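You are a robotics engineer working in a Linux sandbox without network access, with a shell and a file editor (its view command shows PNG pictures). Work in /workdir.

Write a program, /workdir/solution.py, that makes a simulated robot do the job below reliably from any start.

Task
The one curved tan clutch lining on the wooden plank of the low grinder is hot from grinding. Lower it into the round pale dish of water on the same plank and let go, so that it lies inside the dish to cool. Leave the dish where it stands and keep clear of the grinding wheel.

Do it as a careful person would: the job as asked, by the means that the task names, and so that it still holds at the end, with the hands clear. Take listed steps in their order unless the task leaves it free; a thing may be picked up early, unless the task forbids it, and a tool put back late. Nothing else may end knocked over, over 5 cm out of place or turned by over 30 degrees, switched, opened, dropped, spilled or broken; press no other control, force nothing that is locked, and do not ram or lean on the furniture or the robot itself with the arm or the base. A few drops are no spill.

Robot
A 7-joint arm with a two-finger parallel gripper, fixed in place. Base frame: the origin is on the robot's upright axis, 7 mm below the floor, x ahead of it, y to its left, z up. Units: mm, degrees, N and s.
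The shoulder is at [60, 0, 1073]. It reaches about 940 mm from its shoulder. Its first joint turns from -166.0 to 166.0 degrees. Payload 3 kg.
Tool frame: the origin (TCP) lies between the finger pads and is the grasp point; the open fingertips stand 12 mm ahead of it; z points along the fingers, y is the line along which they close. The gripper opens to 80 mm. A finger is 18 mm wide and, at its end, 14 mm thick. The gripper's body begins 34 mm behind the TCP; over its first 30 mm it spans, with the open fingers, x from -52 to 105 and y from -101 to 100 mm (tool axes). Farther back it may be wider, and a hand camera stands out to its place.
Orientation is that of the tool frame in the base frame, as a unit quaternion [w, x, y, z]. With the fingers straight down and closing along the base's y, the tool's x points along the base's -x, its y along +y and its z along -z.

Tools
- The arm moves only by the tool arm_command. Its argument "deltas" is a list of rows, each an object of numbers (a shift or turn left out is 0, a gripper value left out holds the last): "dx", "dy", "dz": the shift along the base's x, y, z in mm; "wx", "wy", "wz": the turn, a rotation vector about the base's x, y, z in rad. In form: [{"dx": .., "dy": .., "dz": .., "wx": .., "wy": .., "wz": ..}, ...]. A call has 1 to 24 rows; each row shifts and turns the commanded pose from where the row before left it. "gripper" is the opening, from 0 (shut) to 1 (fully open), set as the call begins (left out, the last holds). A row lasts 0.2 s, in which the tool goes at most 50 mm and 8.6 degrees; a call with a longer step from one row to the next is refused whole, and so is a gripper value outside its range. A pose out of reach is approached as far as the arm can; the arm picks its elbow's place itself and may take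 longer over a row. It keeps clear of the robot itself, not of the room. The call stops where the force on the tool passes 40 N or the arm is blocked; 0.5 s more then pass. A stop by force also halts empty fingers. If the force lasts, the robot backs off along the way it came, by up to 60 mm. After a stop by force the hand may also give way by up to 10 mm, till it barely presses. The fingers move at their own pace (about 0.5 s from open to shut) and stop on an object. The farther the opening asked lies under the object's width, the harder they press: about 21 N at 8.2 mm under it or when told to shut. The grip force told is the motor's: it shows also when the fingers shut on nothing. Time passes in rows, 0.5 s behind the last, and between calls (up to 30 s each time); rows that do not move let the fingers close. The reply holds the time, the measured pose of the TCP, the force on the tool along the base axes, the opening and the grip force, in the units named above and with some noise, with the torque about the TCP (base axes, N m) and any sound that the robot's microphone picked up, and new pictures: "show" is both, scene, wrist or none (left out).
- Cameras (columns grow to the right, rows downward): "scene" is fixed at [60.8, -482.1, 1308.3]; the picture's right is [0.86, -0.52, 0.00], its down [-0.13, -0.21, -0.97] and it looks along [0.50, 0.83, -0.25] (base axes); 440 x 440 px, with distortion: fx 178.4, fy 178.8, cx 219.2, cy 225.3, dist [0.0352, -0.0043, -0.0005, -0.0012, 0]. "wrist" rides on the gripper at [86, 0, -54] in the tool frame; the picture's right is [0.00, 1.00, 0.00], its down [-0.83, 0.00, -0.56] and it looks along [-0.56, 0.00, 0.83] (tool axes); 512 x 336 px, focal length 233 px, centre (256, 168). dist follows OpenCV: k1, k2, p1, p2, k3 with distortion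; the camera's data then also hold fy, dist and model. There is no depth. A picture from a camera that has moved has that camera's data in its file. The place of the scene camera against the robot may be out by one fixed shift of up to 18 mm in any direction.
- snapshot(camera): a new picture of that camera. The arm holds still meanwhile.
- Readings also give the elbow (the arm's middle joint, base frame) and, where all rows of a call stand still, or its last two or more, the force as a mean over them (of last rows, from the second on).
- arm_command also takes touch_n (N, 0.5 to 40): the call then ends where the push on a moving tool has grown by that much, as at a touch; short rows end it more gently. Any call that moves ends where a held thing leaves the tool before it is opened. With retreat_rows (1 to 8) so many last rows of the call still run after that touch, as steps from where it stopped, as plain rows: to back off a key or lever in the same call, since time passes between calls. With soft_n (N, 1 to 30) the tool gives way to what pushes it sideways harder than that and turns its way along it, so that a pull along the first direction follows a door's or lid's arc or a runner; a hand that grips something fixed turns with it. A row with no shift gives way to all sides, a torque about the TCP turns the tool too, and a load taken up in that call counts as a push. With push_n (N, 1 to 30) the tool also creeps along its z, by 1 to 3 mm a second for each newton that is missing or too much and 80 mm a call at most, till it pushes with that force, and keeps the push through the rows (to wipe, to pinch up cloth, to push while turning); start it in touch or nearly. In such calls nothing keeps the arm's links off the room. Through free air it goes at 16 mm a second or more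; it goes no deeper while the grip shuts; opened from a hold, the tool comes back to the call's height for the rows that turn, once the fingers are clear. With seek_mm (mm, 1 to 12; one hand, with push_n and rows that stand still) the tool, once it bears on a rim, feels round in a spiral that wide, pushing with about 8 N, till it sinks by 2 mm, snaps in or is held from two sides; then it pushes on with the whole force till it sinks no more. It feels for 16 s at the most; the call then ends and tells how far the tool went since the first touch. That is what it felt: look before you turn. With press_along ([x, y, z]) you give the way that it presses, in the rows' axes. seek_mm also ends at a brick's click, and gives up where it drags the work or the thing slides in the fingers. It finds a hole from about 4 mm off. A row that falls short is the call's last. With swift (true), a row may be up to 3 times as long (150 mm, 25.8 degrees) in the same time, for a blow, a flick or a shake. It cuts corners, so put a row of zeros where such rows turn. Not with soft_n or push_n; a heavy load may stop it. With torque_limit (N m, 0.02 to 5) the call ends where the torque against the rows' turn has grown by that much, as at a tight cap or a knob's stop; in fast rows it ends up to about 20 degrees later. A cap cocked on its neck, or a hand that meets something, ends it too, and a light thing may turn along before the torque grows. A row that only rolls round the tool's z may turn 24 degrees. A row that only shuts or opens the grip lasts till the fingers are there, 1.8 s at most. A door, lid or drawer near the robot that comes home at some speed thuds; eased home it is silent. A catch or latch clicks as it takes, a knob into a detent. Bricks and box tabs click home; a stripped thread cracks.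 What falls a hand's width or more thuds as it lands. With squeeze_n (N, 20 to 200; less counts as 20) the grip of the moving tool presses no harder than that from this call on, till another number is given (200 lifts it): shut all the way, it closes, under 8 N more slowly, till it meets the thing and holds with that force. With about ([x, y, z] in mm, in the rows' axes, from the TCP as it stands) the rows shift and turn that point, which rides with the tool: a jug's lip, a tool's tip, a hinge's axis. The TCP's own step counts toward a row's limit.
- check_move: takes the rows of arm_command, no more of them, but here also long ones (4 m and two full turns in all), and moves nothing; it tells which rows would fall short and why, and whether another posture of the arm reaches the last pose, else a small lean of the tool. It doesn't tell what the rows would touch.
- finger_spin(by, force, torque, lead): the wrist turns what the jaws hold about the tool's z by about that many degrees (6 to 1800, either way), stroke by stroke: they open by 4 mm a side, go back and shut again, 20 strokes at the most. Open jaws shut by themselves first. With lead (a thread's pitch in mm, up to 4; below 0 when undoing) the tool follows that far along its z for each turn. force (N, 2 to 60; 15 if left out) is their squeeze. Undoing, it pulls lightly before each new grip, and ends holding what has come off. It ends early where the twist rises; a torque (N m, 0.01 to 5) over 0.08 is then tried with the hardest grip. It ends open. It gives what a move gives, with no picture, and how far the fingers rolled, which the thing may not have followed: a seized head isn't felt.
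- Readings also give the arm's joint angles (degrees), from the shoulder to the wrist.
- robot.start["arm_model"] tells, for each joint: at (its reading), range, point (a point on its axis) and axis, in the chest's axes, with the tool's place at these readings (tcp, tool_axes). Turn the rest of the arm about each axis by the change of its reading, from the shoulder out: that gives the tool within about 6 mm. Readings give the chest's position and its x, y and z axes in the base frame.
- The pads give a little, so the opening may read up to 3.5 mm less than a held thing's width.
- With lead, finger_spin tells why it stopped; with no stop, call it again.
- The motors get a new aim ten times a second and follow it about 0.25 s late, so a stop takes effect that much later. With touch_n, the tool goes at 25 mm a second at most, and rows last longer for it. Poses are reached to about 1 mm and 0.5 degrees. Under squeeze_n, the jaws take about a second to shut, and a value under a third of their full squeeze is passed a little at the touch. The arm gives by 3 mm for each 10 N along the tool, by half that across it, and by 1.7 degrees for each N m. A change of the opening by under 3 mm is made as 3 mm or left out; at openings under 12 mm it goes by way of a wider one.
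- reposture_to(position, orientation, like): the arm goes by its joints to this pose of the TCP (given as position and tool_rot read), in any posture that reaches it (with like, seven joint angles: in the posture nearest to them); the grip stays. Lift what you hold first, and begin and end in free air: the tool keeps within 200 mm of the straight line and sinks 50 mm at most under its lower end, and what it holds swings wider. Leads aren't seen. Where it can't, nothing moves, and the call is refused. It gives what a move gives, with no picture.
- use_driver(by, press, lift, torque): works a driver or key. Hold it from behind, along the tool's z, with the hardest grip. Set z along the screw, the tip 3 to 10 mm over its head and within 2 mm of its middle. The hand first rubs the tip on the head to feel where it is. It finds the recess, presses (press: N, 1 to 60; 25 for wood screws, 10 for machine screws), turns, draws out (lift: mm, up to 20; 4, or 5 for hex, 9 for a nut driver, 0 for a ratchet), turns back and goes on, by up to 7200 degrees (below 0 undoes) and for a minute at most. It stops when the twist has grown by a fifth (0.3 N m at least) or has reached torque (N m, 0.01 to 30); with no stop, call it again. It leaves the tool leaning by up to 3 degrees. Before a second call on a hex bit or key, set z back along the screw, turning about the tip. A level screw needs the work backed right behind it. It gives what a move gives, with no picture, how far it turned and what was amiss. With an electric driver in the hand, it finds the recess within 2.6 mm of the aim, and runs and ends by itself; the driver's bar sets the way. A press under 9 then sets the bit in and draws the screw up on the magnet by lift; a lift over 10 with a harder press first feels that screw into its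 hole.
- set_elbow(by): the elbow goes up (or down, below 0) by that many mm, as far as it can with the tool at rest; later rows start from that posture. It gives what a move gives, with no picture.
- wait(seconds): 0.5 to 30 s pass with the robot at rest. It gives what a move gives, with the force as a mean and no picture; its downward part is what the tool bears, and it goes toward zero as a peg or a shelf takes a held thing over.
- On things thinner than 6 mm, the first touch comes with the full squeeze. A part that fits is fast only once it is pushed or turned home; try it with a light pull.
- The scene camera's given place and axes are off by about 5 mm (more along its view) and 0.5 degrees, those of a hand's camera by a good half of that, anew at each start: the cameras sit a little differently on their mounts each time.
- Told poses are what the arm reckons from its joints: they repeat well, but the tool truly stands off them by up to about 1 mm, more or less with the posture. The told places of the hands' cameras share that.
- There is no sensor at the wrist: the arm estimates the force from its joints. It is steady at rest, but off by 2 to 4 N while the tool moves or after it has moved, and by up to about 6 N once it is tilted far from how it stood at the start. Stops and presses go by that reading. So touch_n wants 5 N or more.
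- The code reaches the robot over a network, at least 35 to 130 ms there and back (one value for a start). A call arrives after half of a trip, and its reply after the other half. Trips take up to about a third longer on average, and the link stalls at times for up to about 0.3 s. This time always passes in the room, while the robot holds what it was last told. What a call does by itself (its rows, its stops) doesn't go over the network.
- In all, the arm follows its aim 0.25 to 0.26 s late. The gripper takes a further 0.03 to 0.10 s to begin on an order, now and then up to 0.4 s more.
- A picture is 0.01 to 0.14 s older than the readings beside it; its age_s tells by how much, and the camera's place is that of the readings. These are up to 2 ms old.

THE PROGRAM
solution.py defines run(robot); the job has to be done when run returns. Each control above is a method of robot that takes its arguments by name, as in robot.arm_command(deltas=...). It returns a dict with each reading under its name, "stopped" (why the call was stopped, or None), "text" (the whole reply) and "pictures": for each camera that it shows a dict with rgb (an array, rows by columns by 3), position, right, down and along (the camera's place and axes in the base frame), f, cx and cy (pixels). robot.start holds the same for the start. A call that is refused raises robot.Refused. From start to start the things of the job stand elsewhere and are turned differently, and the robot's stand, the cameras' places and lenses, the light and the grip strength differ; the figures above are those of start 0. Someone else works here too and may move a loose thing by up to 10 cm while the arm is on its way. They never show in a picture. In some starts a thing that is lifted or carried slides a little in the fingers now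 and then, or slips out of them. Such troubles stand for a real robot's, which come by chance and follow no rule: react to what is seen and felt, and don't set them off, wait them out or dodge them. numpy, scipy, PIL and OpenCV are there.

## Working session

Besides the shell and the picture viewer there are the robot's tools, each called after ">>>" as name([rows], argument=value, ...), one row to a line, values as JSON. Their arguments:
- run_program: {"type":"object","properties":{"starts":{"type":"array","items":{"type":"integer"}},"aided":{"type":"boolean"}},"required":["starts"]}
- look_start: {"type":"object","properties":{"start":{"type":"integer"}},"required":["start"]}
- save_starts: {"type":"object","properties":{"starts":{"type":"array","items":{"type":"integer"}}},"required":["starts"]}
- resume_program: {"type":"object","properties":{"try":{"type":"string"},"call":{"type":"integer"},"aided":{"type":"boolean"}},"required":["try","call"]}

Start 0 reads:
time: 0.0
position: [505.6, 148.0, 918.3]
tool_rot: [0.0, 0.0, 1.0, 0.0]
contact_force: [0.0, 0.0, 0.0]
wrist_torque: [0.0, 0.0, 0.0]
grip_width: 80.0
grasp_force: 0.1
joint angles: [18.2, 1.1, 0.2, 142.8, 0.0, 36.1, 18.4]
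elbow: [143.9, 27.9, 1387.1]
chest position: [-0.2, -0.1, 1072.9]
chest axes: [[1.0, -0.0002, 0.0], [0.0002, 1.0, 0.0], [0.0, 0.0, 1.0]]
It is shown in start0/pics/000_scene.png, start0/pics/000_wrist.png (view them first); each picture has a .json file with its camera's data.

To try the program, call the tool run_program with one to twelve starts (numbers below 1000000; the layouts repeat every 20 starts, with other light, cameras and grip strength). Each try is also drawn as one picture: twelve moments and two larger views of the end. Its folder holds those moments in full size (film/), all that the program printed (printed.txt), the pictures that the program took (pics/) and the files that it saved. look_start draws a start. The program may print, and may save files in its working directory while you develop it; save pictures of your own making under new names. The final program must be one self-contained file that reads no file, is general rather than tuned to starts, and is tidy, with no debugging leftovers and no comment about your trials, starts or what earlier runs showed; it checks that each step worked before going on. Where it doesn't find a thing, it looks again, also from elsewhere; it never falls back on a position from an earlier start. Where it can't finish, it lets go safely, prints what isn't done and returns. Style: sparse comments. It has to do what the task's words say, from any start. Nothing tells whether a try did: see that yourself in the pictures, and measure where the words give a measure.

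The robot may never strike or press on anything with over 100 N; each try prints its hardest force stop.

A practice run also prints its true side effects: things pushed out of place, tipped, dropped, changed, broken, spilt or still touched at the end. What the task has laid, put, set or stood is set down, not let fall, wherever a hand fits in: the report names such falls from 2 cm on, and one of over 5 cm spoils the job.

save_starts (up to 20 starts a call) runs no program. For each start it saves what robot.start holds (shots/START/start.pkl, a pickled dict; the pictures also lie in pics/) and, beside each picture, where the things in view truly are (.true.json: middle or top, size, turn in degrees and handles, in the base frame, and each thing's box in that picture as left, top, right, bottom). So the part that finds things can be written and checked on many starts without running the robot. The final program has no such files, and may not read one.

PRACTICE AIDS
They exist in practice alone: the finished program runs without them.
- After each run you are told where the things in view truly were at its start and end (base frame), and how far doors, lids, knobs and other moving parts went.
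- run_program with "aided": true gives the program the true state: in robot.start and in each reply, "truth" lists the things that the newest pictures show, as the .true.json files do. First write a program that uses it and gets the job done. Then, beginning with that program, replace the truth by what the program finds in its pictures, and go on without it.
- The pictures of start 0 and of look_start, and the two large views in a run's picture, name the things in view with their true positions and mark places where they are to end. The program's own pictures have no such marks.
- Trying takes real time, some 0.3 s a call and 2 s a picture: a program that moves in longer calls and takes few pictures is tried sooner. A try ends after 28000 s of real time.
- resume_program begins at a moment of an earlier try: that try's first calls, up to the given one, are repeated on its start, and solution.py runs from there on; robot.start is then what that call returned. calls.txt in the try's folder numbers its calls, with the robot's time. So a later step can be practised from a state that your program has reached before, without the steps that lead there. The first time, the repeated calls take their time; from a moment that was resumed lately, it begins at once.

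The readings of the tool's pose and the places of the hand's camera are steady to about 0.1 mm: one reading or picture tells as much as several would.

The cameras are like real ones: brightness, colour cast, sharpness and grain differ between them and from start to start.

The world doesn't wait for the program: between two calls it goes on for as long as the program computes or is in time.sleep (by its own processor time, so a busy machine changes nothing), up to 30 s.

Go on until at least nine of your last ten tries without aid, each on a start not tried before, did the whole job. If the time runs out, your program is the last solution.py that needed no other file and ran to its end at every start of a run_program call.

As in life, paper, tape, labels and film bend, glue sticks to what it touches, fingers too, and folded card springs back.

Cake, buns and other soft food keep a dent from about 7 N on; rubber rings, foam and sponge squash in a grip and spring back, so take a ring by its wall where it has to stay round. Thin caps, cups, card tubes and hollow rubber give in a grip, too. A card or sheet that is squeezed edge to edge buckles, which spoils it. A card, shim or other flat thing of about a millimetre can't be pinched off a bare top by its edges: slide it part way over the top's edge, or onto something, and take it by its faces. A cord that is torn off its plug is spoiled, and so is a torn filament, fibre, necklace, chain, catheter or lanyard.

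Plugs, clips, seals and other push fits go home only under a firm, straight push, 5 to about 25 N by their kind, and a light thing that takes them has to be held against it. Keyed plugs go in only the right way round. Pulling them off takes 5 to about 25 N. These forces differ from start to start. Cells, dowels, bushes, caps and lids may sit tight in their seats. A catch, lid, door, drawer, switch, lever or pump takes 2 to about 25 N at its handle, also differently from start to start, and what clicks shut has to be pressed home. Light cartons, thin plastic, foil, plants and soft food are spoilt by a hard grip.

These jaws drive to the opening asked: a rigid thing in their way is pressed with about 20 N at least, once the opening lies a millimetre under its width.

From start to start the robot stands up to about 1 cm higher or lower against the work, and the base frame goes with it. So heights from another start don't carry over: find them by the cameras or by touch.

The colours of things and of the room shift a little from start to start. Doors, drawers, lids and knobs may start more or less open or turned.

View /workdir/start0/pics/000_scene.png

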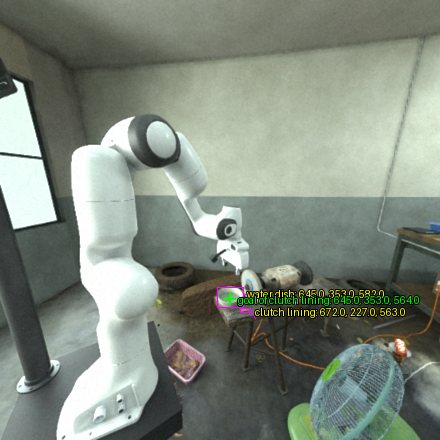

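View /workdir/start0/pics/000_wrist.png

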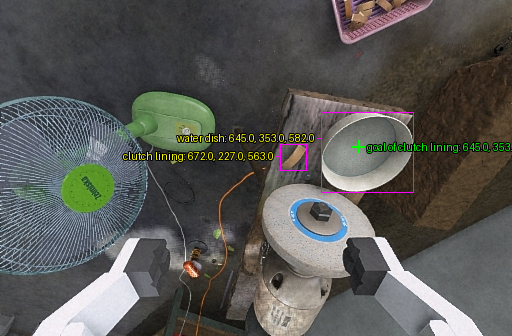

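```bash
cd /workdir; ls -laR . | head -50; cat start0/pics/*.json; nproc; python3 -c "import cv2,scipy,numpy;print(cv2.__version__,scipy.__version__,numpy.__version__)"
```

```text
.:
total 16
drwxr-xr-x  4 agent agent 4096 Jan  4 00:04 .
drwxr-xr-x 22 root  root  4096 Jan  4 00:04 ..
drwxr-xr-x  2 agent agent 4096 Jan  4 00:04 pics
drwxr-xr-x  3 agent agent 4096 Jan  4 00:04 start0

./pics:
total 8
drwxr-xr-x 2 agent agent 4096 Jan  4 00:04 .
drwxr-xr-x 4 agent agent 4096 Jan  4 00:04 ..

./start0:
total 12
drwxr-xr-x 3 agent agent 4096 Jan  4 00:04 .
drwxr-xr-x 4 agent agent 4096 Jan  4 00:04 ..
drwxr-xr-x 2 agent agent 4096 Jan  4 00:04 pics

./start0/pics:
total 620
drwxr-xr-x 2 agent agent   4096 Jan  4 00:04 .
drwxr-xr-x 3 agent agent   4096 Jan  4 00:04 ..
-rw-r--r-- 1 agent agent    276 Jan  1  1970 000_scene.json
-rw-r--r-- 1 agent agent 290668 Jan  1  1970 000_scene.png
-rw-r--r-- 1 agent agent    193 Jan  1  1970 000_wrist.json
-rw-r--r-- 1 agent agent 323914 Jan  1  1970 000_wrist.png
{"position": [60.8, -482.1, 1308.3], "right": [0.8552, -0.5183, 0.0], "down": [-0.1287, -0.2123, -0.9687], "along": [0.5021, 0.8284, -0.2483], "f": 178.4, "cx": 219.2, "cy": 225.3, "fy": 178.8, "dist": [0.0352, -0.0043, -0.0005, -0.0012, 0], "model": "radial", "age_s": 0.056}{"position": [420.7, 148.5, 972.6], "right": [0.0009, 1.0, 0.0003], "down": [0.8263, -0.0009, 0.5632], "along": [0.5632, -0.0003, -0.8263], "f": 232.6, "cx": 256.0, "cy": 168.0, "age_s": 0.021}2
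4.12.0 1.16.1 2.3.5
```

>>> save_starts(starts=[0,1,2,3,4,5,6,7,8,9,10,11,12,13,14,15,16,17,18,19])

```text
shots/0: start.pkl, pics/000_scene.true.json, pics/000_wrist.true.json
shots/1: start.pkl, pics/000_scene.true.json, pics/000_wrist.true.json
shots/2: start.pkl, pics/000_scene.true.json, pics/000_wrist.true.json
shots/3: start.pkl, pics/000_scene.true.json, pics/000_wrist.true.json
shots/4: start.pkl, pics/000_scene.true.json, pics/000_wrist.true.json
shots/5: start.pkl, pics/000_scene.true.json, pics/000_wrist.true.json
shots/6: start.pkl, pics/000_scene.true.json, pics/000_wrist.true.json
shots/7: start.pkl, pics/000_scene.true.json, pics/000_wrist.true.json
shots/8: start.pkl, pics/000_scene.true.json, pics/000_wrist.true.json
shots/9: start.pkl, pics/000_scene.true.json, pics/000_wrist.true.json
shots/10: start.pkl, pics/000_scene.true.json, pics/000_wrist.true.json
shots/11: start.pkl, pics/000_scene.true.json, pics/000_wrist.true.json
shots/12: start.pkl, pics/000_scene.true.json, pics/000_wrist.true.json
shots/13: start.pkl, pics/000_scene.true.json, pics/000_wrist.true.json
shots/14: start.pkl, pics/000_scene.true.json, pics/000_wrist.true.json
shots/15: start.pkl, pics/000_scene.true.json, pics/000_wrist.true.json
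shots/16: start.pkl, pics/000_scene.true.json, pics/000_wrist.true.json
shots/17: start.pkl, pics/000_scene.true.json, pics/000_wrist.true.json
shots/18: start.pkl, pics/000_scene.true.json, pics/000_wrist.true.json
shots/19: start.pkl, pics/000_scene.true.json, pics/000_wrist.true.json
```

```bash
cd /workdir; ls shots/0 shots/0/pics; cat shots/0/pics/*.true.json; echo; python3 -c "
import pickle,json
d=pickle.load(open('shots/0/start.pkl','rb'))
for k,v in d.items():
    if k!='pictures': print(k,v)
for k,v in d['pictures'].items(): print(k,{a:(b if a!='rgb' else b.shape) for a,b in v.items()})
for s in range(20):
    d=pickle.load(open(f'shots/{s}/start.pkl','rb'))
    print(s,d['position'],d['tool_rot'],d['pictures']['wrist']['f'],d['pictures']['scene']['position'])
    print('   ',json.load(open(f'shots/{s}/pics/000_wrist.true.json')))
"
```

```text
shots/0:
pics
start.pkl

shots/0/pics:
000_scene.json
000_scene.png
000_scene.true.json
000_wrist.json
000_wrist.png
000_wrist.true.json
{"time_s": 0.0, "things": [{"name": "clutch lining", "centre": [672.0, 227.0, 563.0], "size": [62.0, 20.0, 13.0], "yaw": -35.0, "tilt": 0, "foot_top_z": [557.0, 570.0], "box": [240, 308, 251, 312]}, {"name": "water dish", "centre": [645.0, 353.0, 582.0], "size": [164.0, 160.0, 51.0], "yaw": -79.0, "tilt": 0, "foot_top_z": [557.0, 608.0], "box": [217, 287, 243, 307]}]}{"time_s": 0.0, "things": [{"name": "clutch lining", "centre": [672.0, 227.0, 563.0], "size": [62.0, 20.0, 13.0], "yaw": -35.0, "tilt": 0, "foot_top_z": [557.0, 570.0], "box": [280, 144, 306, 170]}, {"name": "water dish", "centre": [645.0, 353.0, 582.0], "size": [164.0, 160.0, 51.0], "yaw": -79.0, "tilt": 0, "foot_top_z": [557.0, 608.0], "box": [321, 112, 413, 192]}]}
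stopped None
text time: 0.0
position: [505.6, 148.0, 918.3]
tool_rot: [0.0, 0.0, 1.0, 0.0]
contact_force: [0.0, 0.0, 0.0]
wrist_torque: [0.0, 0.0, 0.0]
grip_width: 80.0
grasp_force: 0.1
joint angles: [18.2, 1.1, 0.2, 142.8, 0.0, 36.1, 18.4]
elbow: [143.9, 27.9, 1387.1]
chest position: [-0.2, -0.1, 1072.9]
chest axes: [[1.0, -0.0002, 0.0], [0.0002, 1.0, 0.0], [0.0, 0.0, 1.0]]
time 0.0
position [505.6, 148.0, 918.3]
tool_rot [0.0, 0.0, 1.0, 0.0]
contact_force [0.0, 0.0, 0.0]
wrist_torque [0.0, 0.0, 0.0]
grip_width 80.0
grasp_force 0.1
joint angles [18.2, 1.1, 0.2, 142.8, 0.0, 36.1, 18.4]
elbow [143.9, 27.9, 1387.1]
chest position [-0.2, -0.1, 1072.9]
chest axes [[1.0, -0.0002, 0.0], [0.0002, 1.0, 0.0], [0.0, 0.0, 1.0]]
arm_model {'at': [18.22, 1.15, 0.15, 142.8, -0.02, 36.05, 18.42], 'range': [[-164.0, 164.0], [-99.0, 99.0], [-164.0, 164.0], [6.0, 174.0], [-164.0, 164.0], [-33.0, 179.0], [-209.0, 119.0]], 'point': [[60.0, 0.0, 0.0], [60.0, 0.0, 0.0], [66.0, 2.0, 315.9], [144.3, 28.0, 314.3], [422.0, 120.3, 52.4], [422.0, 120.3, 52.4], [505.6, 148.0, -54.6]], 'axis': [[0.0, 0.0, 1.0], [-0.3127, 0.9499, 0.0], [0.019, 0.0063, 0.9998], [-0.3152, 0.949, 0.0001], [0.5585, 0.1856, -0.8085], [-0.3155, 0.9489, -0.0001], [0.0, -0.0001, -1.0]], 'slides': [False, False, False, False, False, False, False], 'tcp': [505.6, 148.0, -154.6], 'tool_axes': [[-1.0, 0.0006, 0.0], [0.0006, 1.0, -0.0001], [0.0, -0.0001, -1.0]]}
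scene {'position': array([  60.8, -482.1, 1308.3]), 'right': array([ 0.8552, -0.5183,  0.    ]), 'down': array([-0.1287, -0.2123, -0.9687]), 'along': array([ 0.5021,  0.8284, -0.2483]), 'f': 178.4, 'cx': 219.2, 'cy': 225.3, 'fy': 178.8, 'dist': array([ 0.0352, -0.0043, -0.0005, -0.0012,  0.    ]), 'model': 'radial', 'age_s': 0.056, 'rgb': (440, 440, 3)}
wrist {'position': array([420.7, 148.5, 972.6]), 'right': array([9.e-04, 1.e+00, 3.e-04]), 'down': array([ 0.8263, -0.0009,  0.5632]), 'along': array([ 5.632e-01, -3.000e-04, -8.263e-01]), 'f': 232.6, 'cx': 256.0, 'cy': 168.0, 'age_s': 0.021, 'rgb': (336, 512, 3)}
0 [505.6, 148.0, 918.3] [0.0, 0.0, 1.0, 0.0] 232.6 [  60.8 -482.1 1308.3]
    {'time_s': 0.0, 'things': [{'name': 'clutch lining', 'centre': [672.0, 227.0, 563.0], 'size': [62.0, 20.0, 13.0], 'yaw': -35.0, 'tilt': 0, 'foot_top_z': [557.0, 570.0], 'box': [280, 144, 306, 170]}, {'name': 'water dish', 'centre': [645.0, 353.0, 582.0], 'size': [164.0, 160.0, 51.0], 'yaw': -79.0, 'tilt': 0, 'foot_top_z': [557.0, 608.0], 'box': [321, 112, 413, 192]}]}
1 [534.0, 150.8, 830.7] [0.0, 0.0, 1.0, 0.0] 232.6 [ 231.1  489.4 1095. ]
    {'time_s': 0.0, 'things': [{'name': 'clutch lining', 'centre': [649.0, 96.0, 558.0], 'size': [62.0, 20.0, 13.0], 'yaw': -5.0, 'tilt': 0, 'foot_top_z': [551.0, 564.0], 'box': [217, 141, 230, 173]}, {'name': 'water dish', 'centre': [710.0, 230.0, 577.0], 'size': [164.0, 160.0, 51.0], 'yaw': 18.0, 'tilt': 0, 'foot_top_z': [551.0, 602.0], 'box': [256, 153, 357, 237]}]}
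2 [550.9, 384.5, 824.2] [0.0, 0.001, 1.0, -0.001] 232.6 [ 228.5 -634.3 1255.5]
    {'time_s': 0.0, 'things': [{'name': 'clutch lining', 'centre': [663.0, 268.0, 555.0], 'size': [62.0, 20.0, 13.0], 'yaw': -111.0, 'tilt': 0, 'foot_top_z': [549.0, 562.0], 'box': [161, 147, 201, 168]}, {'name': 'water dish', 'centre': [722.0, 432.0, 574.0], 'size': [164.0, 160.0, 51.0], 'yaw': 85.0, 'tilt': 0, 'foot_top_z': [549.0, 599.0], 'box': [232, 152, 334, 238]}]}
3 [252.5, 414.1, 818.6] [0.0, 0.0, 1.0, 0.0] 232.6 [ 401.1  635.2 1125.2]
    {'time_s': 0.0, 'things': [{'name': 'clutch lining', 'centre': [706.0, 95.0, 551.0], 'size': [62.0, 20.0, 13.0], 'yaw': -24.0, 'tilt': 0, 'foot_top_z': [544.0, 557.0]}, {'name': 'water dish', 'centre': [715.0, 221.0, 569.0], 'size': [164.0, 160.0, 51.0], 'yaw': 170.0, 'tilt': 0, 'foot_top_z': [544.0, 595.0], 'box': [149, 262, 208, 315]}]}
4 [448.2, -185.4, 904.5] [0.001, 0.0, 1.0, 0.001] 232.6 [  61.4  634.1 1096.7]
    {'time_s': 0.0, 'things': [{'name': 'clutch lining', 'centre': [630.0, 189.0, 553.0], 'size': [62.0, 20.0, 13.0], 'yaw': -95.0, 'tilt': 0, 'foot_top_z': [547.0, 560.0], 'box': [417, 158, 450, 170]}, {'name': 'water dish', 'centre': [705.0, 314.0, 572.0], 'size': [164.0, 160.0, 51.0], 'yaw': -59.0, 'tilt': 0, 'foot_top_z': [547.0, 598.0], 'box': [440, 165, 512, 231]}]}
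5 [432.5, 220.5, 832.3] [0.001, 0.0, 1.0, 0.0] 232.6 [ 222.5  492.7 1247.2]
    {'time_s': 0.0, 'things': [{'name': 'clutch lining', 'centre': [552.0, 215.0, 555.0], 'size': [62.0, 20.0, 13.0], 'yaw': -77.0, 'tilt': 0, 'foot_top_z': [548.0, 561.0], 'box': [234, 150, 272, 168]}, {'name': 'water dish', 'centre': [607.0, 323.0, 574.0], 'size': [164.0, 160.0, 51.0], 'yaw': -42.0, 'tilt': 0, 'foot_top_z': [548.0, 599.0], 'box': [269, 151, 369, 235]}]}
6 [519.5, 149.4, 907.3] [0.0, 0.0, 1.0, 0.0] 232.6 [  62.7  635.7 1101.7]
    {'time_s': 0.0, 'things': [{'name': 'clutch lining', 'centre': [641.0, 232.0, 559.0], 'size': [62.0, 20.0, 13.0], 'yaw': -13.0, 'tilt': 0, 'foot_top_z': [553.0, 566.0], 'box': [288, 124, 307, 154]}, {'name': 'water dish', 'centre': [703.0, 338.0, 578.0], 'size': [164.0, 160.0, 51.0], 'yaw': -175.0, 'tilt': 0, 'foot_top_z': [553.0, 603.0], 'box': [310, 135, 399, 211]}]}
7 [481.2, -61.2, 910.6] [0.0, 0.0, 1.0, 0.0] 232.6 [ 231.1  637.2 1249.4]
    {'time_s': 0.0, 'things': [{'name': 'clutch lining', 'centre': [685.0, 221.0, 550.0], 'size': [62.0, 20.0, 13.0], 'yaw': -32.0, 'tilt': 0, 'foot_top_z': [544.0, 557.0], 'box': [369, 156, 397, 180]}, {'name': 'water dish', 'centre': [743.0, 321.0, 569.0], 'size': [164.0, 160.0, 51.0], 'yaw': 134.0, 'tilt': 0, 'foot_top_z': [544.0, 594.0], 'box': [386, 164, 472, 228]}]}
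8 [259.1, 364.7, 806.6] [0.0, 0.001, 1.0, 0.0] 232.6 [  63.7  643.7 1086.9]
    {'time_s': 0.0, 'things': [{'name': 'clutch lining', 'centre': [706.0, 199.0, 550.0], 'size': [62.0, 20.0, 13.0], 'yaw': 65.0, 'tilt': 0, 'foot_top_z': [543.0, 556.0], 'box': [174, 272, 201, 285]}, {'name': 'water dish', 'centre': [729.0, 339.0, 569.0], 'size': [164.0, 160.0, 51.0], 'yaw': -50.0, 'tilt': 0, 'foot_top_z': [543.0, 594.0], 'box': [209, 267, 280, 320]}]}
9 [226.7, 428.7, 916.1] [0.0, 0.0, 1.0, 0.0] 232.6 [ 397.8  645.4 1247.3]
    {'time_s': 0.0, 'things': [{'name': 'clutch lining', 'centre': [628.0, 176.0, 556.0], 'size': [62.0, 20.0, 13.0], 'yaw': 90.0, 'tilt': 0, 'foot_top_z': [549.0, 562.0], 'box': [149, 228, 173, 237]}, {'name': 'water dish', 'centre': [680.0, 307.0, 575.0], 'size': [164.0, 160.0, 51.0], 'yaw': -131.0, 'tilt': 0, 'foot_top_z': [549.0, 600.0], 'box': [178, 227, 241, 277]}]}
10 [377.5, 304.4, 867.4] [0.0, 0.0, 1.0, 0.0] 232.6 [  54.2 -480.4 1252.1]
    {'time_s': 0.0, 'things': [{'name': 'clutch lining', 'centre': [694.0, 219.0, 548.0], 'size': [62.0, 20.0, 13.0], 'yaw': 152.0, 'tilt': 0, 'foot_top_z': [541.0, 554.0], 'box': [212, 211, 230, 231]}, {'name': 'water dish', 'centre': [672.0, 373.0, 566.0], 'size': [164.0, 160.0, 51.0], 'yaw': -99.0, 'tilt': 0, 'foot_top_z': [541.0, 592.0], 'box': [251, 191, 331, 256]}]}
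11 [339.9, 296.8, 871.9] [0.0, 0.0, 1.0, 0.0] 232.6 [ 230.2  634.8 1095.7]
    {'time_s': 0.0, 'things': [{'name': 'clutch lining', 'centre': [583.0, 250.0, 555.0], 'size': [62.0, 20.0, 13.0], 'yaw': -95.0, 'tilt': 0, 'foot_top_z': [548.0, 561.0], 'box': [219, 191, 248, 203]}, {'name': 'water dish', 'centre': [647.0, 358.0, 574.0], 'size': [164.0, 160.0, 51.0], 'yaw': 94.0, 'tilt': 0, 'foot_top_z': [548.0, 599.0], 'box': [245, 195, 323, 258]}]}
12 [402.1, -271.9, 816.9] [0.0, 0.0, 1.0, 0.0] 232.6 [ 229.7  484.2 1098. ]
    {'time_s': 0.0, 'things': [{'name': 'clutch lining', 'centre': [609.0, -308.0, 557.0], 'size': [62.0, 20.0, 13.0], 'yaw': -69.0, 'tilt': 0, 'foot_top_z': [550.0, 563.0], 'box': [221, 194, 255, 212]}, {'name': 'water dish', 'centre': [720.0, -247.0, 575.0], 'size': [164.0, 160.0, 51.0], 'yaw': -28.0, 'tilt': 0, 'foot_top_z': [550.0, 601.0], 'box': [228, 219, 313, 285]}]}
13 [499.4, -252.8, 860.2] [0.0, 0.0, 1.0, 0.0] 232.6 [ 231.4  634.5 1092.5]
    {'time_s': 0.0, 'things': [{'name': 'clutch lining', 'centre': [639.0, 68.0, 550.0], 'size': [62.0, 20.0, 13.0], 'yaw': -62.0, 'tilt': 0, 'foot_top_z': [543.0, 556.0], 'box': [414, 146, 452, 168]}, {'name': 'water dish', 'centre': [696.0, 207.0, 569.0], 'size': [164.0, 160.0, 51.0], 'yaw': -167.0, 'tilt': 0, 'foot_top_z': [543.0, 594.0], 'box': [451, 152, 512, 229]}, {'name': 'fan rotor', 'centre': [684.0, -458.0, 529.0], 'moves': 'turns', 'axis': [-0.02, 0.91, 0.41], 'pivot': [684.0, -459.0, 528.0], 'now': 0.0, 'shut_open': [0.0, 360.0], 'box': [50, 91, 211, 255]}]}
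14 [432.1, 160.0, 845.9] [0.0, 0.0, 1.0, 0.0] 232.6 [ 219.2 -481.2 1260.8]
    {'time_s': 0.0, 'things': [{'name': 'clutch lining', 'centre': [688.0, 166.0, 559.0], 'size': [62.0, 20.0, 13.0], 'yaw': -138.0, 'tilt': 0, 'foot_top_z': [552.0, 565.0], 'box': [245, 199, 267, 220]}, {'name': 'water dish', 'centre': [617.0, 249.0, 578.0], 'size': [164.0, 160.0, 51.0], 'yaw': -142.0, 'tilt': 0, 'foot_top_z': [552.0, 603.0], 'box': [259, 152, 355, 232]}]}
15 [484.2, -31.6, 899.8] [0.0, 0.0, 1.0, 0.0] 232.6 [  65.9  638.5 1130.8]
    {'time_s': 0.0, 'things': [{'name': 'clutch lining', 'centre': [675.0, 138.0, 550.0], 'size': [62.0, 20.0, 13.0], 'yaw': -22.0, 'tilt': 0, 'foot_top_z': [543.0, 556.0], 'box': [325, 156, 349, 181]}, {'name': 'water dish', 'centre': [691.0, 272.0, 569.0], 'size': [164.0, 160.0, 51.0], 'yaw': 18.0, 'tilt': 0, 'foot_top_z': [543.0, 594.0], 'box': [363, 147, 454, 218]}]}
16 [283.8, 457.2, 866.7] [0.0, 0.0, 1.0, 0.0] 232.6 [ 397.8  634.1 1085.4]
    {'time_s': 0.0, 'things': [{'name': 'clutch lining', 'centre': [652.0, 193.0, 548.0], 'size': [62.0, 20.0, 13.0], 'yaw': -12.0, 'tilt': 0, 'foot_top_z': [542.0, 555.0], 'box': [138, 226, 148, 239]}, {'name': 'water dish', 'centre': [640.0, 351.0, 567.0], 'size': [164.0, 160.0, 51.0], 'yaw': 39.0, 'tilt': 0, 'foot_top_z': [542.0, 592.0], 'box': [168, 211, 243, 270]}]}
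17 [480.8, -64.3, 889.5] [0.0, 0.0, 1.0, 0.0] 232.6 [  61.1 -632.  1274.5]
    {'time_s': 0.0, 'things': [{'name': 'clutch lining', 'centre': [627.0, 155.0, 566.0], 'size': [62.0, 20.0, 13.0], 'yaw': 81.0, 'tilt': 0, 'foot_top_z': [560.0, 573.0], 'box': [354, 151, 389, 165]}, {'name': 'water dish', 'centre': [663.0, 278.0, 585.0], 'size': [164.0, 160.0, 51.0], 'yaw': 167.0, 'tilt': 0, 'foot_top_z': [560.0, 610.0], 'box': [391, 142, 495, 219]}]}
18 [478.1, 291.8, 870.1] [0.0, -0.001, 1.0, 0.0] 232.6 [ 235.6  493.5 1101.7]
    {'time_s': 0.0, 'things': [{'name': 'clutch lining', 'centre': [546.0, 169.0, 563.0], 'size': [62.0, 20.0, 13.0], 'yaw': -57.0, 'tilt': 0, 'foot_top_z': [556.0, 569.0], 'box': [166, 107, 201, 135]}, {'name': 'water dish', 'centre': [611.0, 283.0, 582.0], 'size': [164.0, 160.0, 51.0], 'yaw': -78.0, 'tilt': 0, 'foot_top_z': [556.0, 607.0], 'box': [201, 118, 300, 205]}]}
19 [510.1, 230.9, 869.8] [0.0, 0.001, 1.0, 0.0] 232.6 [  68.8  642.6 1129.4]
    {'time_s': 0.0, 'things': [{'name': 'clutch lining', 'centre': [617.0, 165.0, 547.0], 'size': [62.0, 20.0, 13.0], 'yaw': -59.0, 'tilt': 0, 'foot_top_z': [540.0, 553.0], 'box': [204, 127, 238, 151]}, {'name': 'water dish', 'centre': [661.0, 288.0, 566.0], 'size': [164.0, 160.0, 51.0], 'yaw': -6.0, 'tilt': 0, 'foot_top_z': [540.0, 591.0], 'box': [242, 126, 336, 208]}]}
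```

```bash
cd /workdir; python3 -c "
import cv2,numpy as np
for n,r in enumerate([range(0,12),range(12,20)]):
    ims=[cv2.imread(f'shots/{s}/pics/000_wrist.png') for s in r]
    for i,s in zip(ims,r): cv2.putText(i,str(s),(5,25),0,1,(0,255,255),2)
    while len(ims)%3: ims.append(ims[0]*0)
    cv2.imwrite(f'm{n}.png',np.vstack([np.hstack(ims[i:i+3]) for i in range(0,len(ims),3)]))
"
```

```text
(no output)
```

View /workdir/m0.png

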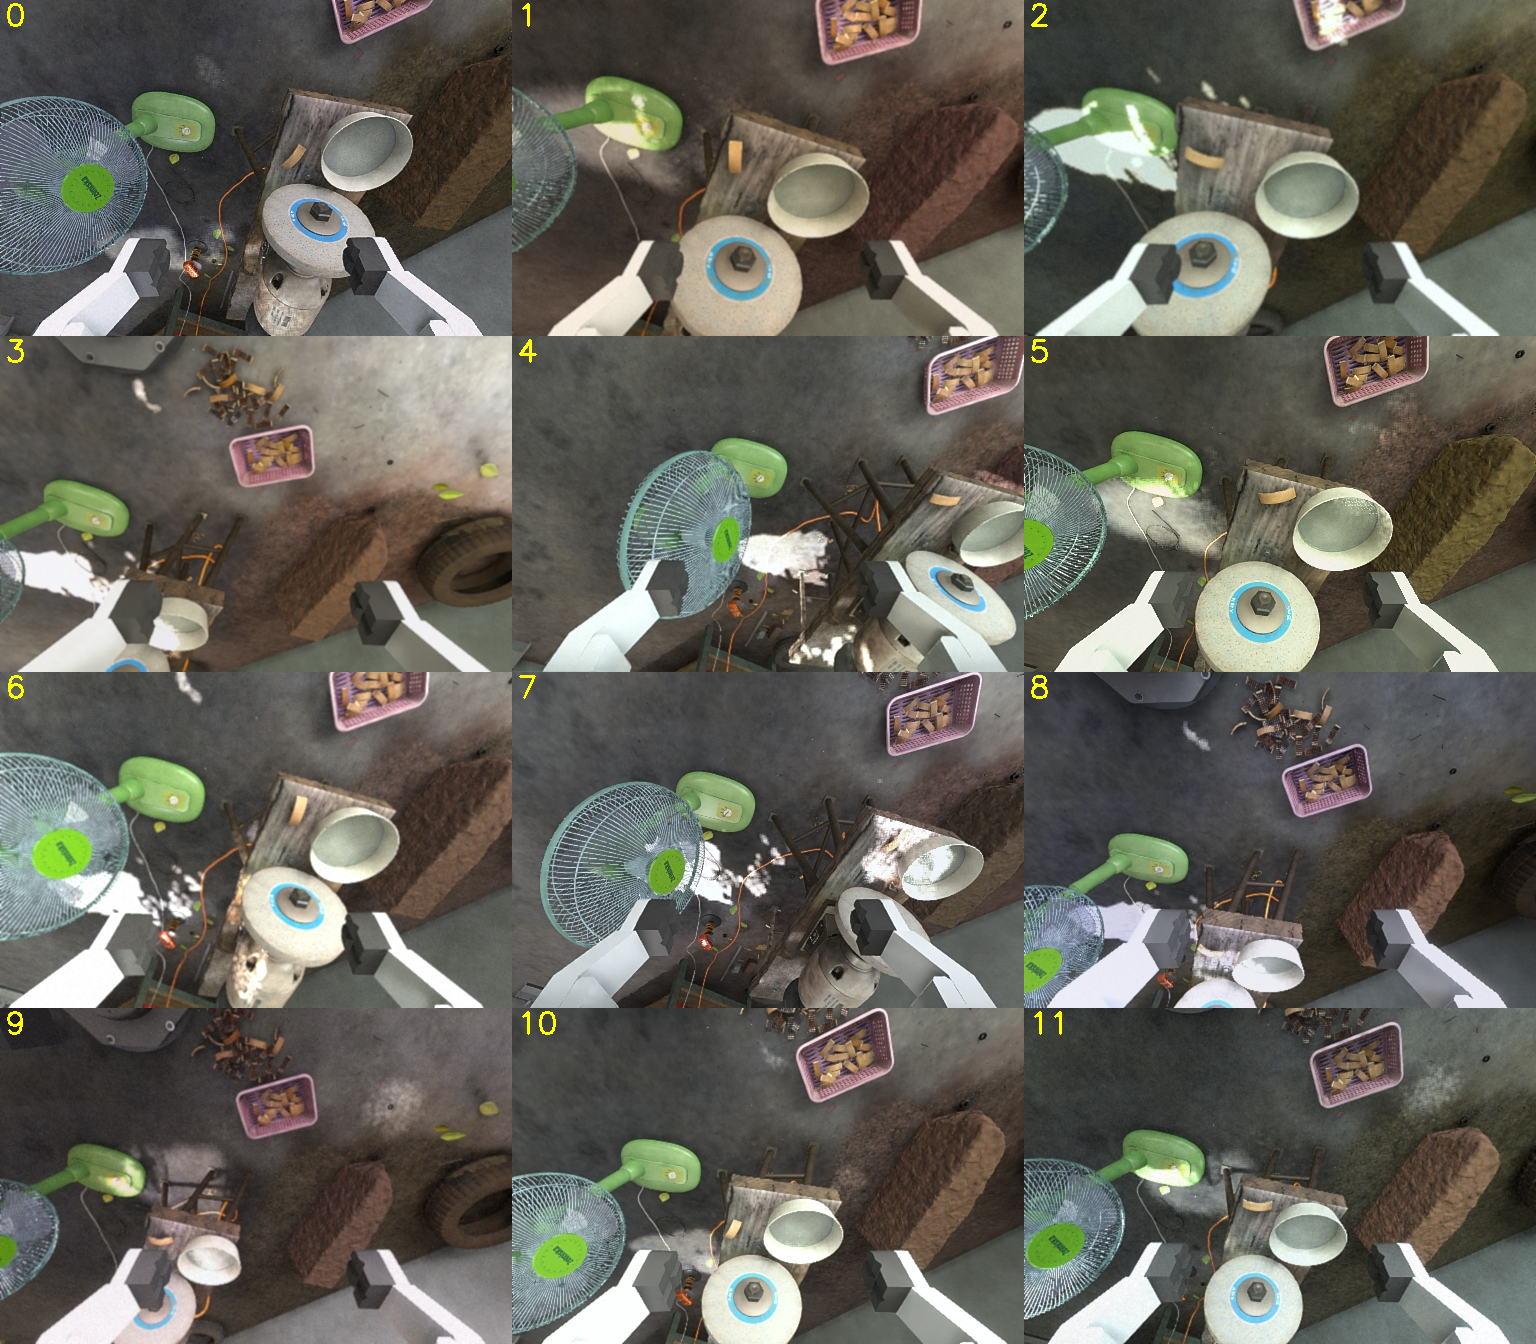

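View /workdir/m1.png

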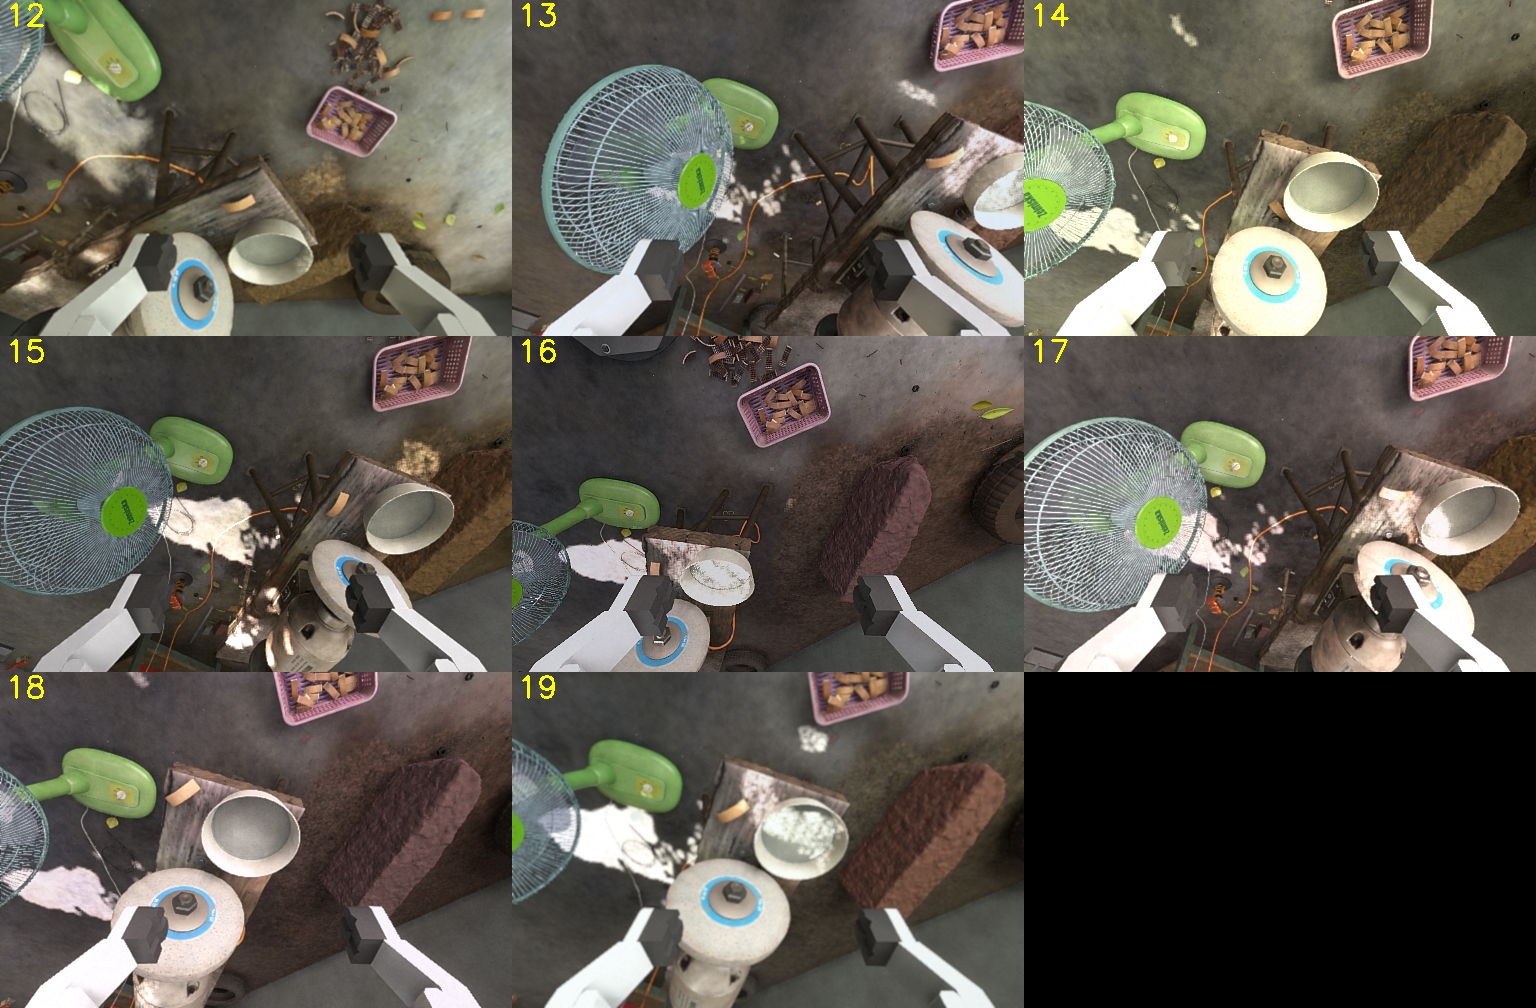

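```bash
cd /workdir; python3 -c "
import cv2,numpy as np,json
ims=[]
for s in range(20):
    im=cv2.imread(f'shots/{s}/pics/000_scene.png')
    t=[x for x in json.load(open(f'shots/{s}/pics/000_scene.true.json'))['things'] if x['name']=='water dish']
    b=t[0].get('box',[200,300,220,320]) if t else [200,300,220,320]
    cx,cy=(b[0]+b[2])//2,(b[1]+b[3])//2
    im=cv2.copyMakeBorder(im,80,80,80,80,0)
    c=cv2.resize(im[cy:cy+160,cx:cx+160],None,fx=2,fy=2,interpolation=cv2.INTER_CUBIC)
    cv2.putText(c,str(s),(5,25),0,1,(0,255,255),2);ims.append(c)
cv2.imwrite('m0.png',np.vstack([np.hstack(ims[i:i+5]) for i in range(0,20,5)]))
"
cat > solution.py <<'EOF'
import numpy as np, pickle
from scipy.spatial.transform import Rotation as R

def rot(q): return R.from_quat([q[1],q[2],q[3],q[0]])
DOWN=R.from_matrix(np.diag([-1.,1,-1]))
def run(robot):
    st=[robot.start]
    T={t['name']:t for t in robot.start['truth']}
    print(robot.start['truth'])
    L=np.array(T['clutch lining']['centre']);D=np.array(T['water dish']['centre'])
    out=[]
    def go(p,r,show='wrist'):
        s=st[0]
        d=np.array(p)-s['position']; w=(r*rot(s['tool_rot']).inv()).as_rotvec()
        n=int(max(np.linalg.norm(d)/40,np.degrees(np.linalg.norm(w))/8))+1
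        rows=[dict(zip(['dx','dy','dz','wx','wy','wz'],map(float,np.r_[d,w]/n)))]*n
        st[0]=robot.arm_command(deltas=rows+[{}],show=show)
        print(st[0]['text'])
        out.append(st[0])
    go(L+[-60,0,280],DOWN,'both')
    go(L+[30,0,280],DOWN)
    go(L+[-100,-200,280],R.from_euler('z',50,degrees=True)*DOWN)
    go(L+[100,-200,280],R.from_euler('z',80,degrees=True)*DOWN)
    go(L+[-100,0,280],DOWN)
    go(L+[-60,0,130],DOWN,'both')
    go(L+[-20,0,70],DOWN,'both')
    go(D+[-20,0,100],DOWN,'both')
    go(D+[-20,0,280],DOWN,'both')
    pickle.dump(out,open('out.pkl','wb'))
EOF
```

```text
(no output)
```

View /workdir/m0.png

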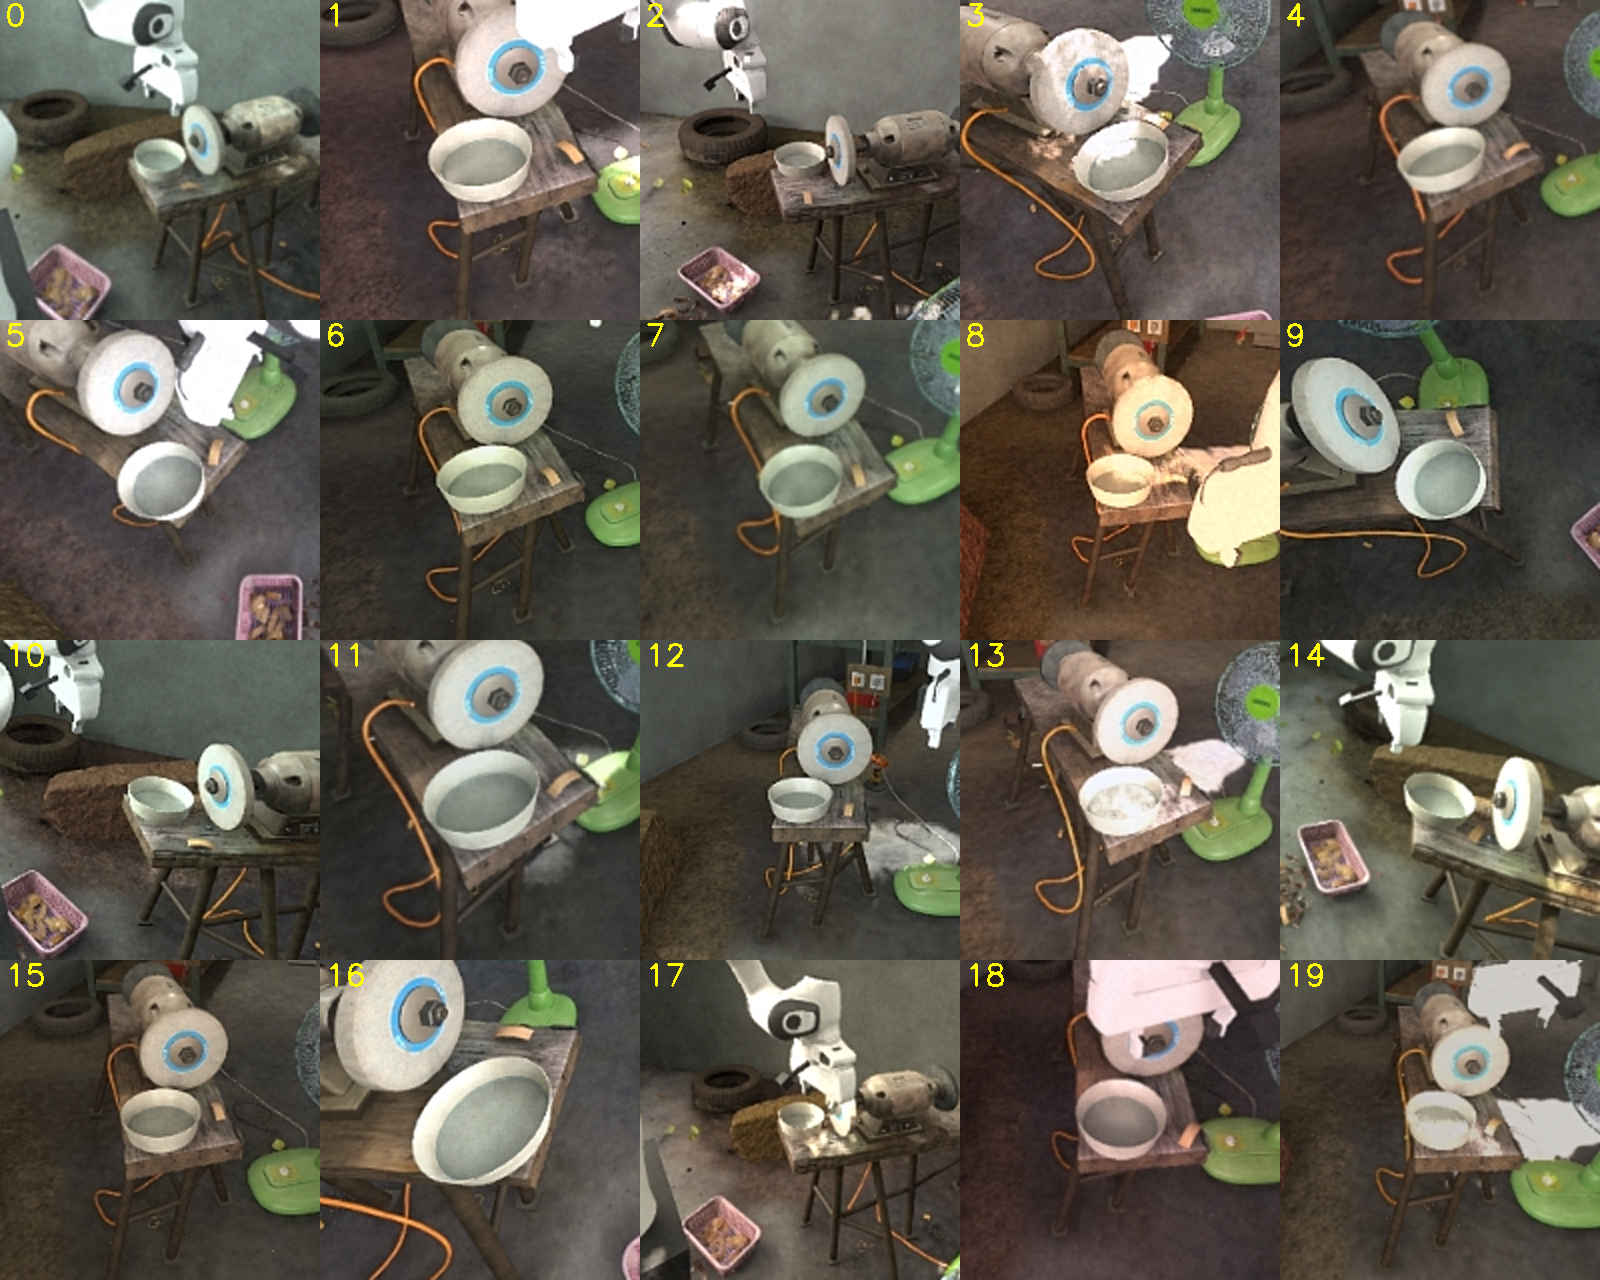

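>>> run_program(starts=[5], aided=true)

```text
start 5: the program ran to its end; ended at 16 s after 9 calls; force stops 0; side effects: none; picture: runs/002_start5/film.png
truly, at the start (base frame, mm): clutch lining middle [552.0, 215.0, 555.0], turned -77.0 degrees; water dish middle [607.0, 323.0, 574.0], turned -42.0 degrees
truly, at the end (base frame, mm): clutch lining middle [552.0, 215.0, 555.0], turned -77.0 degrees; water dish middle [607.0, 323.0, 574.0], turned -42.0 degrees; low grinder wheel middle [878.0, 144.0, 673.0], turned to -0.0 degrees (shut 0.0, open 360.0)
truly, parts that move: low grinder wheel turns from 0 (shut) to 360 (open) degrees: -0 at the start, -0 to -0 on the way, -0 at the end; low grinder switch turns from -12 (shut) to 12 (open) degrees: -12 at the start, -12 to -12 on the way, -12 at the end
41, 0.767, 0.003]
contact_force: [0.4, 0.7, -0.9]
wrist_torque: [-0.25, -0.08, 0.03]
grip_width: 79.9
grasp_force: 0.1
joint angles: [-6.7, 28.2, 8.0, 117.8, -6.2, 34.7, -74.3]
elbow: [281.1, -14.2, 1313.0]
joints allow a turn about the tool's z of: [230.0, -170.0]
chest position: [-0.1, 0.0, 1073.2]
chest axes: [[1.0, 0.0, 0.0], [0.0, 1.0, 0.0], [0.0, 0.0, 1.0]]
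time: 9.8
position: [451.7, 215.7, 834.8]
tool_rot: [0.0, 0.0, 1.0, 0.001]
contact_force: [0.9, -1.0, 0.0]
wrist_torque: [0.06, 0.16, 0.01]
grip_width: 79.9
grasp_force: 0.0
joint angles: [27.4, 10.8, 1.3, 147.5, -0.5, 21.7, 29.2]
elbow: [184.1, 66.1, 1367.9]
joints allow a turn about the tool's z of: [130.0, -280.0]
chest position: [-0.2, 0.0, 1073.2]
chest axes: [[1.0, 0.0001, 0.0], [-0.0001, 1.0, 0.0], [0.0, 0.0, 1.0]]
time: 11.4
position: [492.4, 214.7, 685.0]
tool_rot: [-0.001, 0.0, 1.0, 0.001]
contact_force: [0.7, -0.8, -0.6]
wrist_torque: [0.01, -0.12, 0.17]
grip_width: 79.9
grasp_force: 0.1
joint angles: [25.7, 39.8, 0.4, 133.1, -1.2, 7.1, 27.2]
elbow: [299.0, 116.0, 1263.0]
joints allow a turn about the tool's z of: [140.0, -280.0]
chest position: [-0.1, 0.0, 1073.2]
chest axes: [[1.0, 0.0, 0.0], [0.0, 1.0, 0.0], [0.0, 0.0, 1.0]]
time: 12.6
position: [531.6, 215.0, 625.0]
tool_rot: [-0.001, -0.001, 1.0, -0.004]
contact_force: [-0.2, 0.0, 0.7]
wrist_torque: [0.06, 0.0, 0.06]
grip_width: 79.9
grasp_force: 0.0
joint angles: [24.7, 52.0, -0.2, 120.6, -1.6, 7.7, 26.0]
elbow: [333.0, 125.0, 1202.1]
joints allow a turn about the tool's z of: [140.0, -280.0]
chest position: [-0.2, 0.0, 1073.2]
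chest axes: [[1.0, 0.0, 0.0], [0.0, 1.0, 0.0], [0.0, 0.0, 1.0]]
time: 14.2
position: [586.7, 323.8, 673.5]
tool_rot: [-0.002, 0.0, 1.0, 0.0]
contact_force: [1.2, -2.0, 0.3]
wrist_torque: [-0.04, 0.06, 0.11]
grip_width: 79.9
grasp_force: 0.1
joint angles: [31.4, 52.6, 0.2, 103.8, 0.0, 23.8, 31.5]
elbow: [317.1, 157.2, 1199.1]
joints allow a turn about the tool's z of: [120.0, -280.0]
chest position: [-0.2, 0.0, 1073.2]
chest axes: [[1.0, 0.0001, 0.0], [-0.0001, 1.0, 0.0], [0.0, 0.0, 1.0]]
time: 16.0
position: [586.9, 322.1, 854.6]
tool_rot: [0.002, -0.001, 1.0, 0.002]
contact_force: [0.7, 0.3, -0.4]
wrist_torque: [-0.2, -0.06, 0.03]
grip_width: 79.9
grasp_force: 0.0
joint angles: [31.2, 28.8, 0.2, 112.6, -0.1, 38.3, 31.5]
elbow: [251.9, 117.2, 1310.0]
joints allow a turn about the tool's z of: [120.0, -270.0]
chest position: [-0.2, 0.0, 1073.2]
chest axes: [[1.0, 0.0, 0.0], [0.0, 1.0, 0.0], [0.0, 0.0, 1.0]]
```

```bash
cd /workdir; ls runs runs/002_start5 runs/002_start5/*/; head -c 1500 runs/002_start5/printed.txt; cat > mont.py <<'EOF'
import cv2,numpy as np,sys,glob
def mont(ims,cols,out,labels=None):
    h=max(i.shape[0] for i in ims);w=max(i.shape[1] for i in ims)
    ims=[cv2.copyMakeBorder(i,0,h-i.shape[0],0,w-i.shape[1],0) for i in ims]
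    if labels:
        for i,l in zip(ims,labels): cv2.putText(i,str(l),(3,16),0,.55,(0,255,255),2)
    while len(ims)%cols: ims.append(ims[0]*0)
    cv2.imwrite(out,np.vstack([np.hstack(ims[i:i+cols]) for i in range(0,len(ims),cols)]))
if __name__=='__main__':
    fs=sys.argv[2:]
    mont([cv2.imread(f) for f in fs],int(sys.argv[1]),'m0.png',[f.split('/')[1][-8:]+' '+f.split('/')[-1][:3] for f in fs])
EOF
python3 mont.py 3 runs/002_start5/pics/*wrist.png
```

```text
runs:
002_start5

runs/002_start5:
calls.txt
film
film.png
out.pkl
pics
printed.txt
solution.py

runs/002_start5/film/:
00_0s.png
01_1s.png
02_1s.png
03_7s.png
04_11s.png
05_11s.png
06_13s.png
07_13s.png
08_14s.png
09_16s.png
10_16s.png
11_16s.png

runs/002_start5/pics/:
000_scene.json
000_scene.png
000_wrist.json
000_wrist.png
001_scene.json
001_scene.png
001_wrist.json
001_wrist.png
002_wrist.json
002_wrist.png
003_wrist.json
003_wrist.png
004_wrist.json
004_wrist.png
006_wrist.json
006_wrist.png
007_scene.json
007_scene.png
007_wrist.json
007_wrist.png
008_scene.json
008_scene.png
008_wrist.json
008_wrist.png
009_scene.json
009_scene.png
009_wrist.json
009_wrist.png
010_scene.json
010_scene.png
010_wrist.json
010_wrist.png
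[{'name': 'clutch lining', 'centre': [552.0, 215.0, 555.0], 'size': [62.0, 20.0, 13.0], 'yaw': -77.0, 'tilt': 0, 'foot_top_z': [548.0, 561.0]}, {'name': 'water dish', 'centre': [607.0, 323.0, 574.0], 'size': [164.0, 160.0, 51.0], 'yaw': -42.0, 'tilt': 0, 'foot_top_z': [548.0, 599.0]}]
time: 1.2
position: [492.0, 215.1, 835.5]
tool_rot: [0.0, 0.0, 1.0, 0.0]
contact_force: [0.5, 0.1, 0.3]
wrist_torque: [-0.16, 0.11, 0.1]
grip_width: 79.9
grasp_force: 0.1
joint angles: [24.2, 14.8, 2.1, 140.8, -1.2, 24.5, 27.4]
elbow: [205.0, 67.9, 1357.9]
joints allow a turn about the tool's z of: [130.0, -280.0]
chest position: [-0.2, 0.0, 1073.2]
chest axes: [[1.0, 0.0, 0.0], [0.0, 1.0, 0.0], [0.0, 0.0, 1.0]]
time: 2.6
position: [582.5, 214.5, 834.5]
tool_rot: [0.0, 0.0, 1.0, 0.0]
contact_force: [-0.4, -1.0, -0.3]
wrist_torque: [-0.02, -0.11, 0.11]
grip_width: 79.9
grasp_force: 0.0
joint angles: [21.1, 24.5, 1.2, 124.1, -0.9, 31.3, 23.0]
elbow: [252.1, 76.0, 1326.1]
joints allow a turn about the tool's z of: [130.0, -270.0]
chest position: [-0.2, 0.0, 1073.2]
chest axes: [[1.0, 0.0, 0.0], [0.0, 1.0, 0.0], [0.0, 0.0, 1.0]]
time: 5.0
position: [452.0, 15.5, 835.6]
tool_rot: [0.0, -0.423, 0.906, -0.002]
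contact_force: [0.4, 0.1, 0.9]
wrist_torque: [0.0, -0.02, 0.07]
grip_width: 79.9
grasp_force: 0.1
joint angles: [-2.5, 4.4, 4.5, 157.5, -1.6, 18.0, -46.6]
elbow: [165.8, 1.8, 1382.1]
joints allow a turn about the tool's z of: [170.0, -160.0]
chest position: [-0.3, 0.0, 1073.2]
chest axes: [[1.0, 
```

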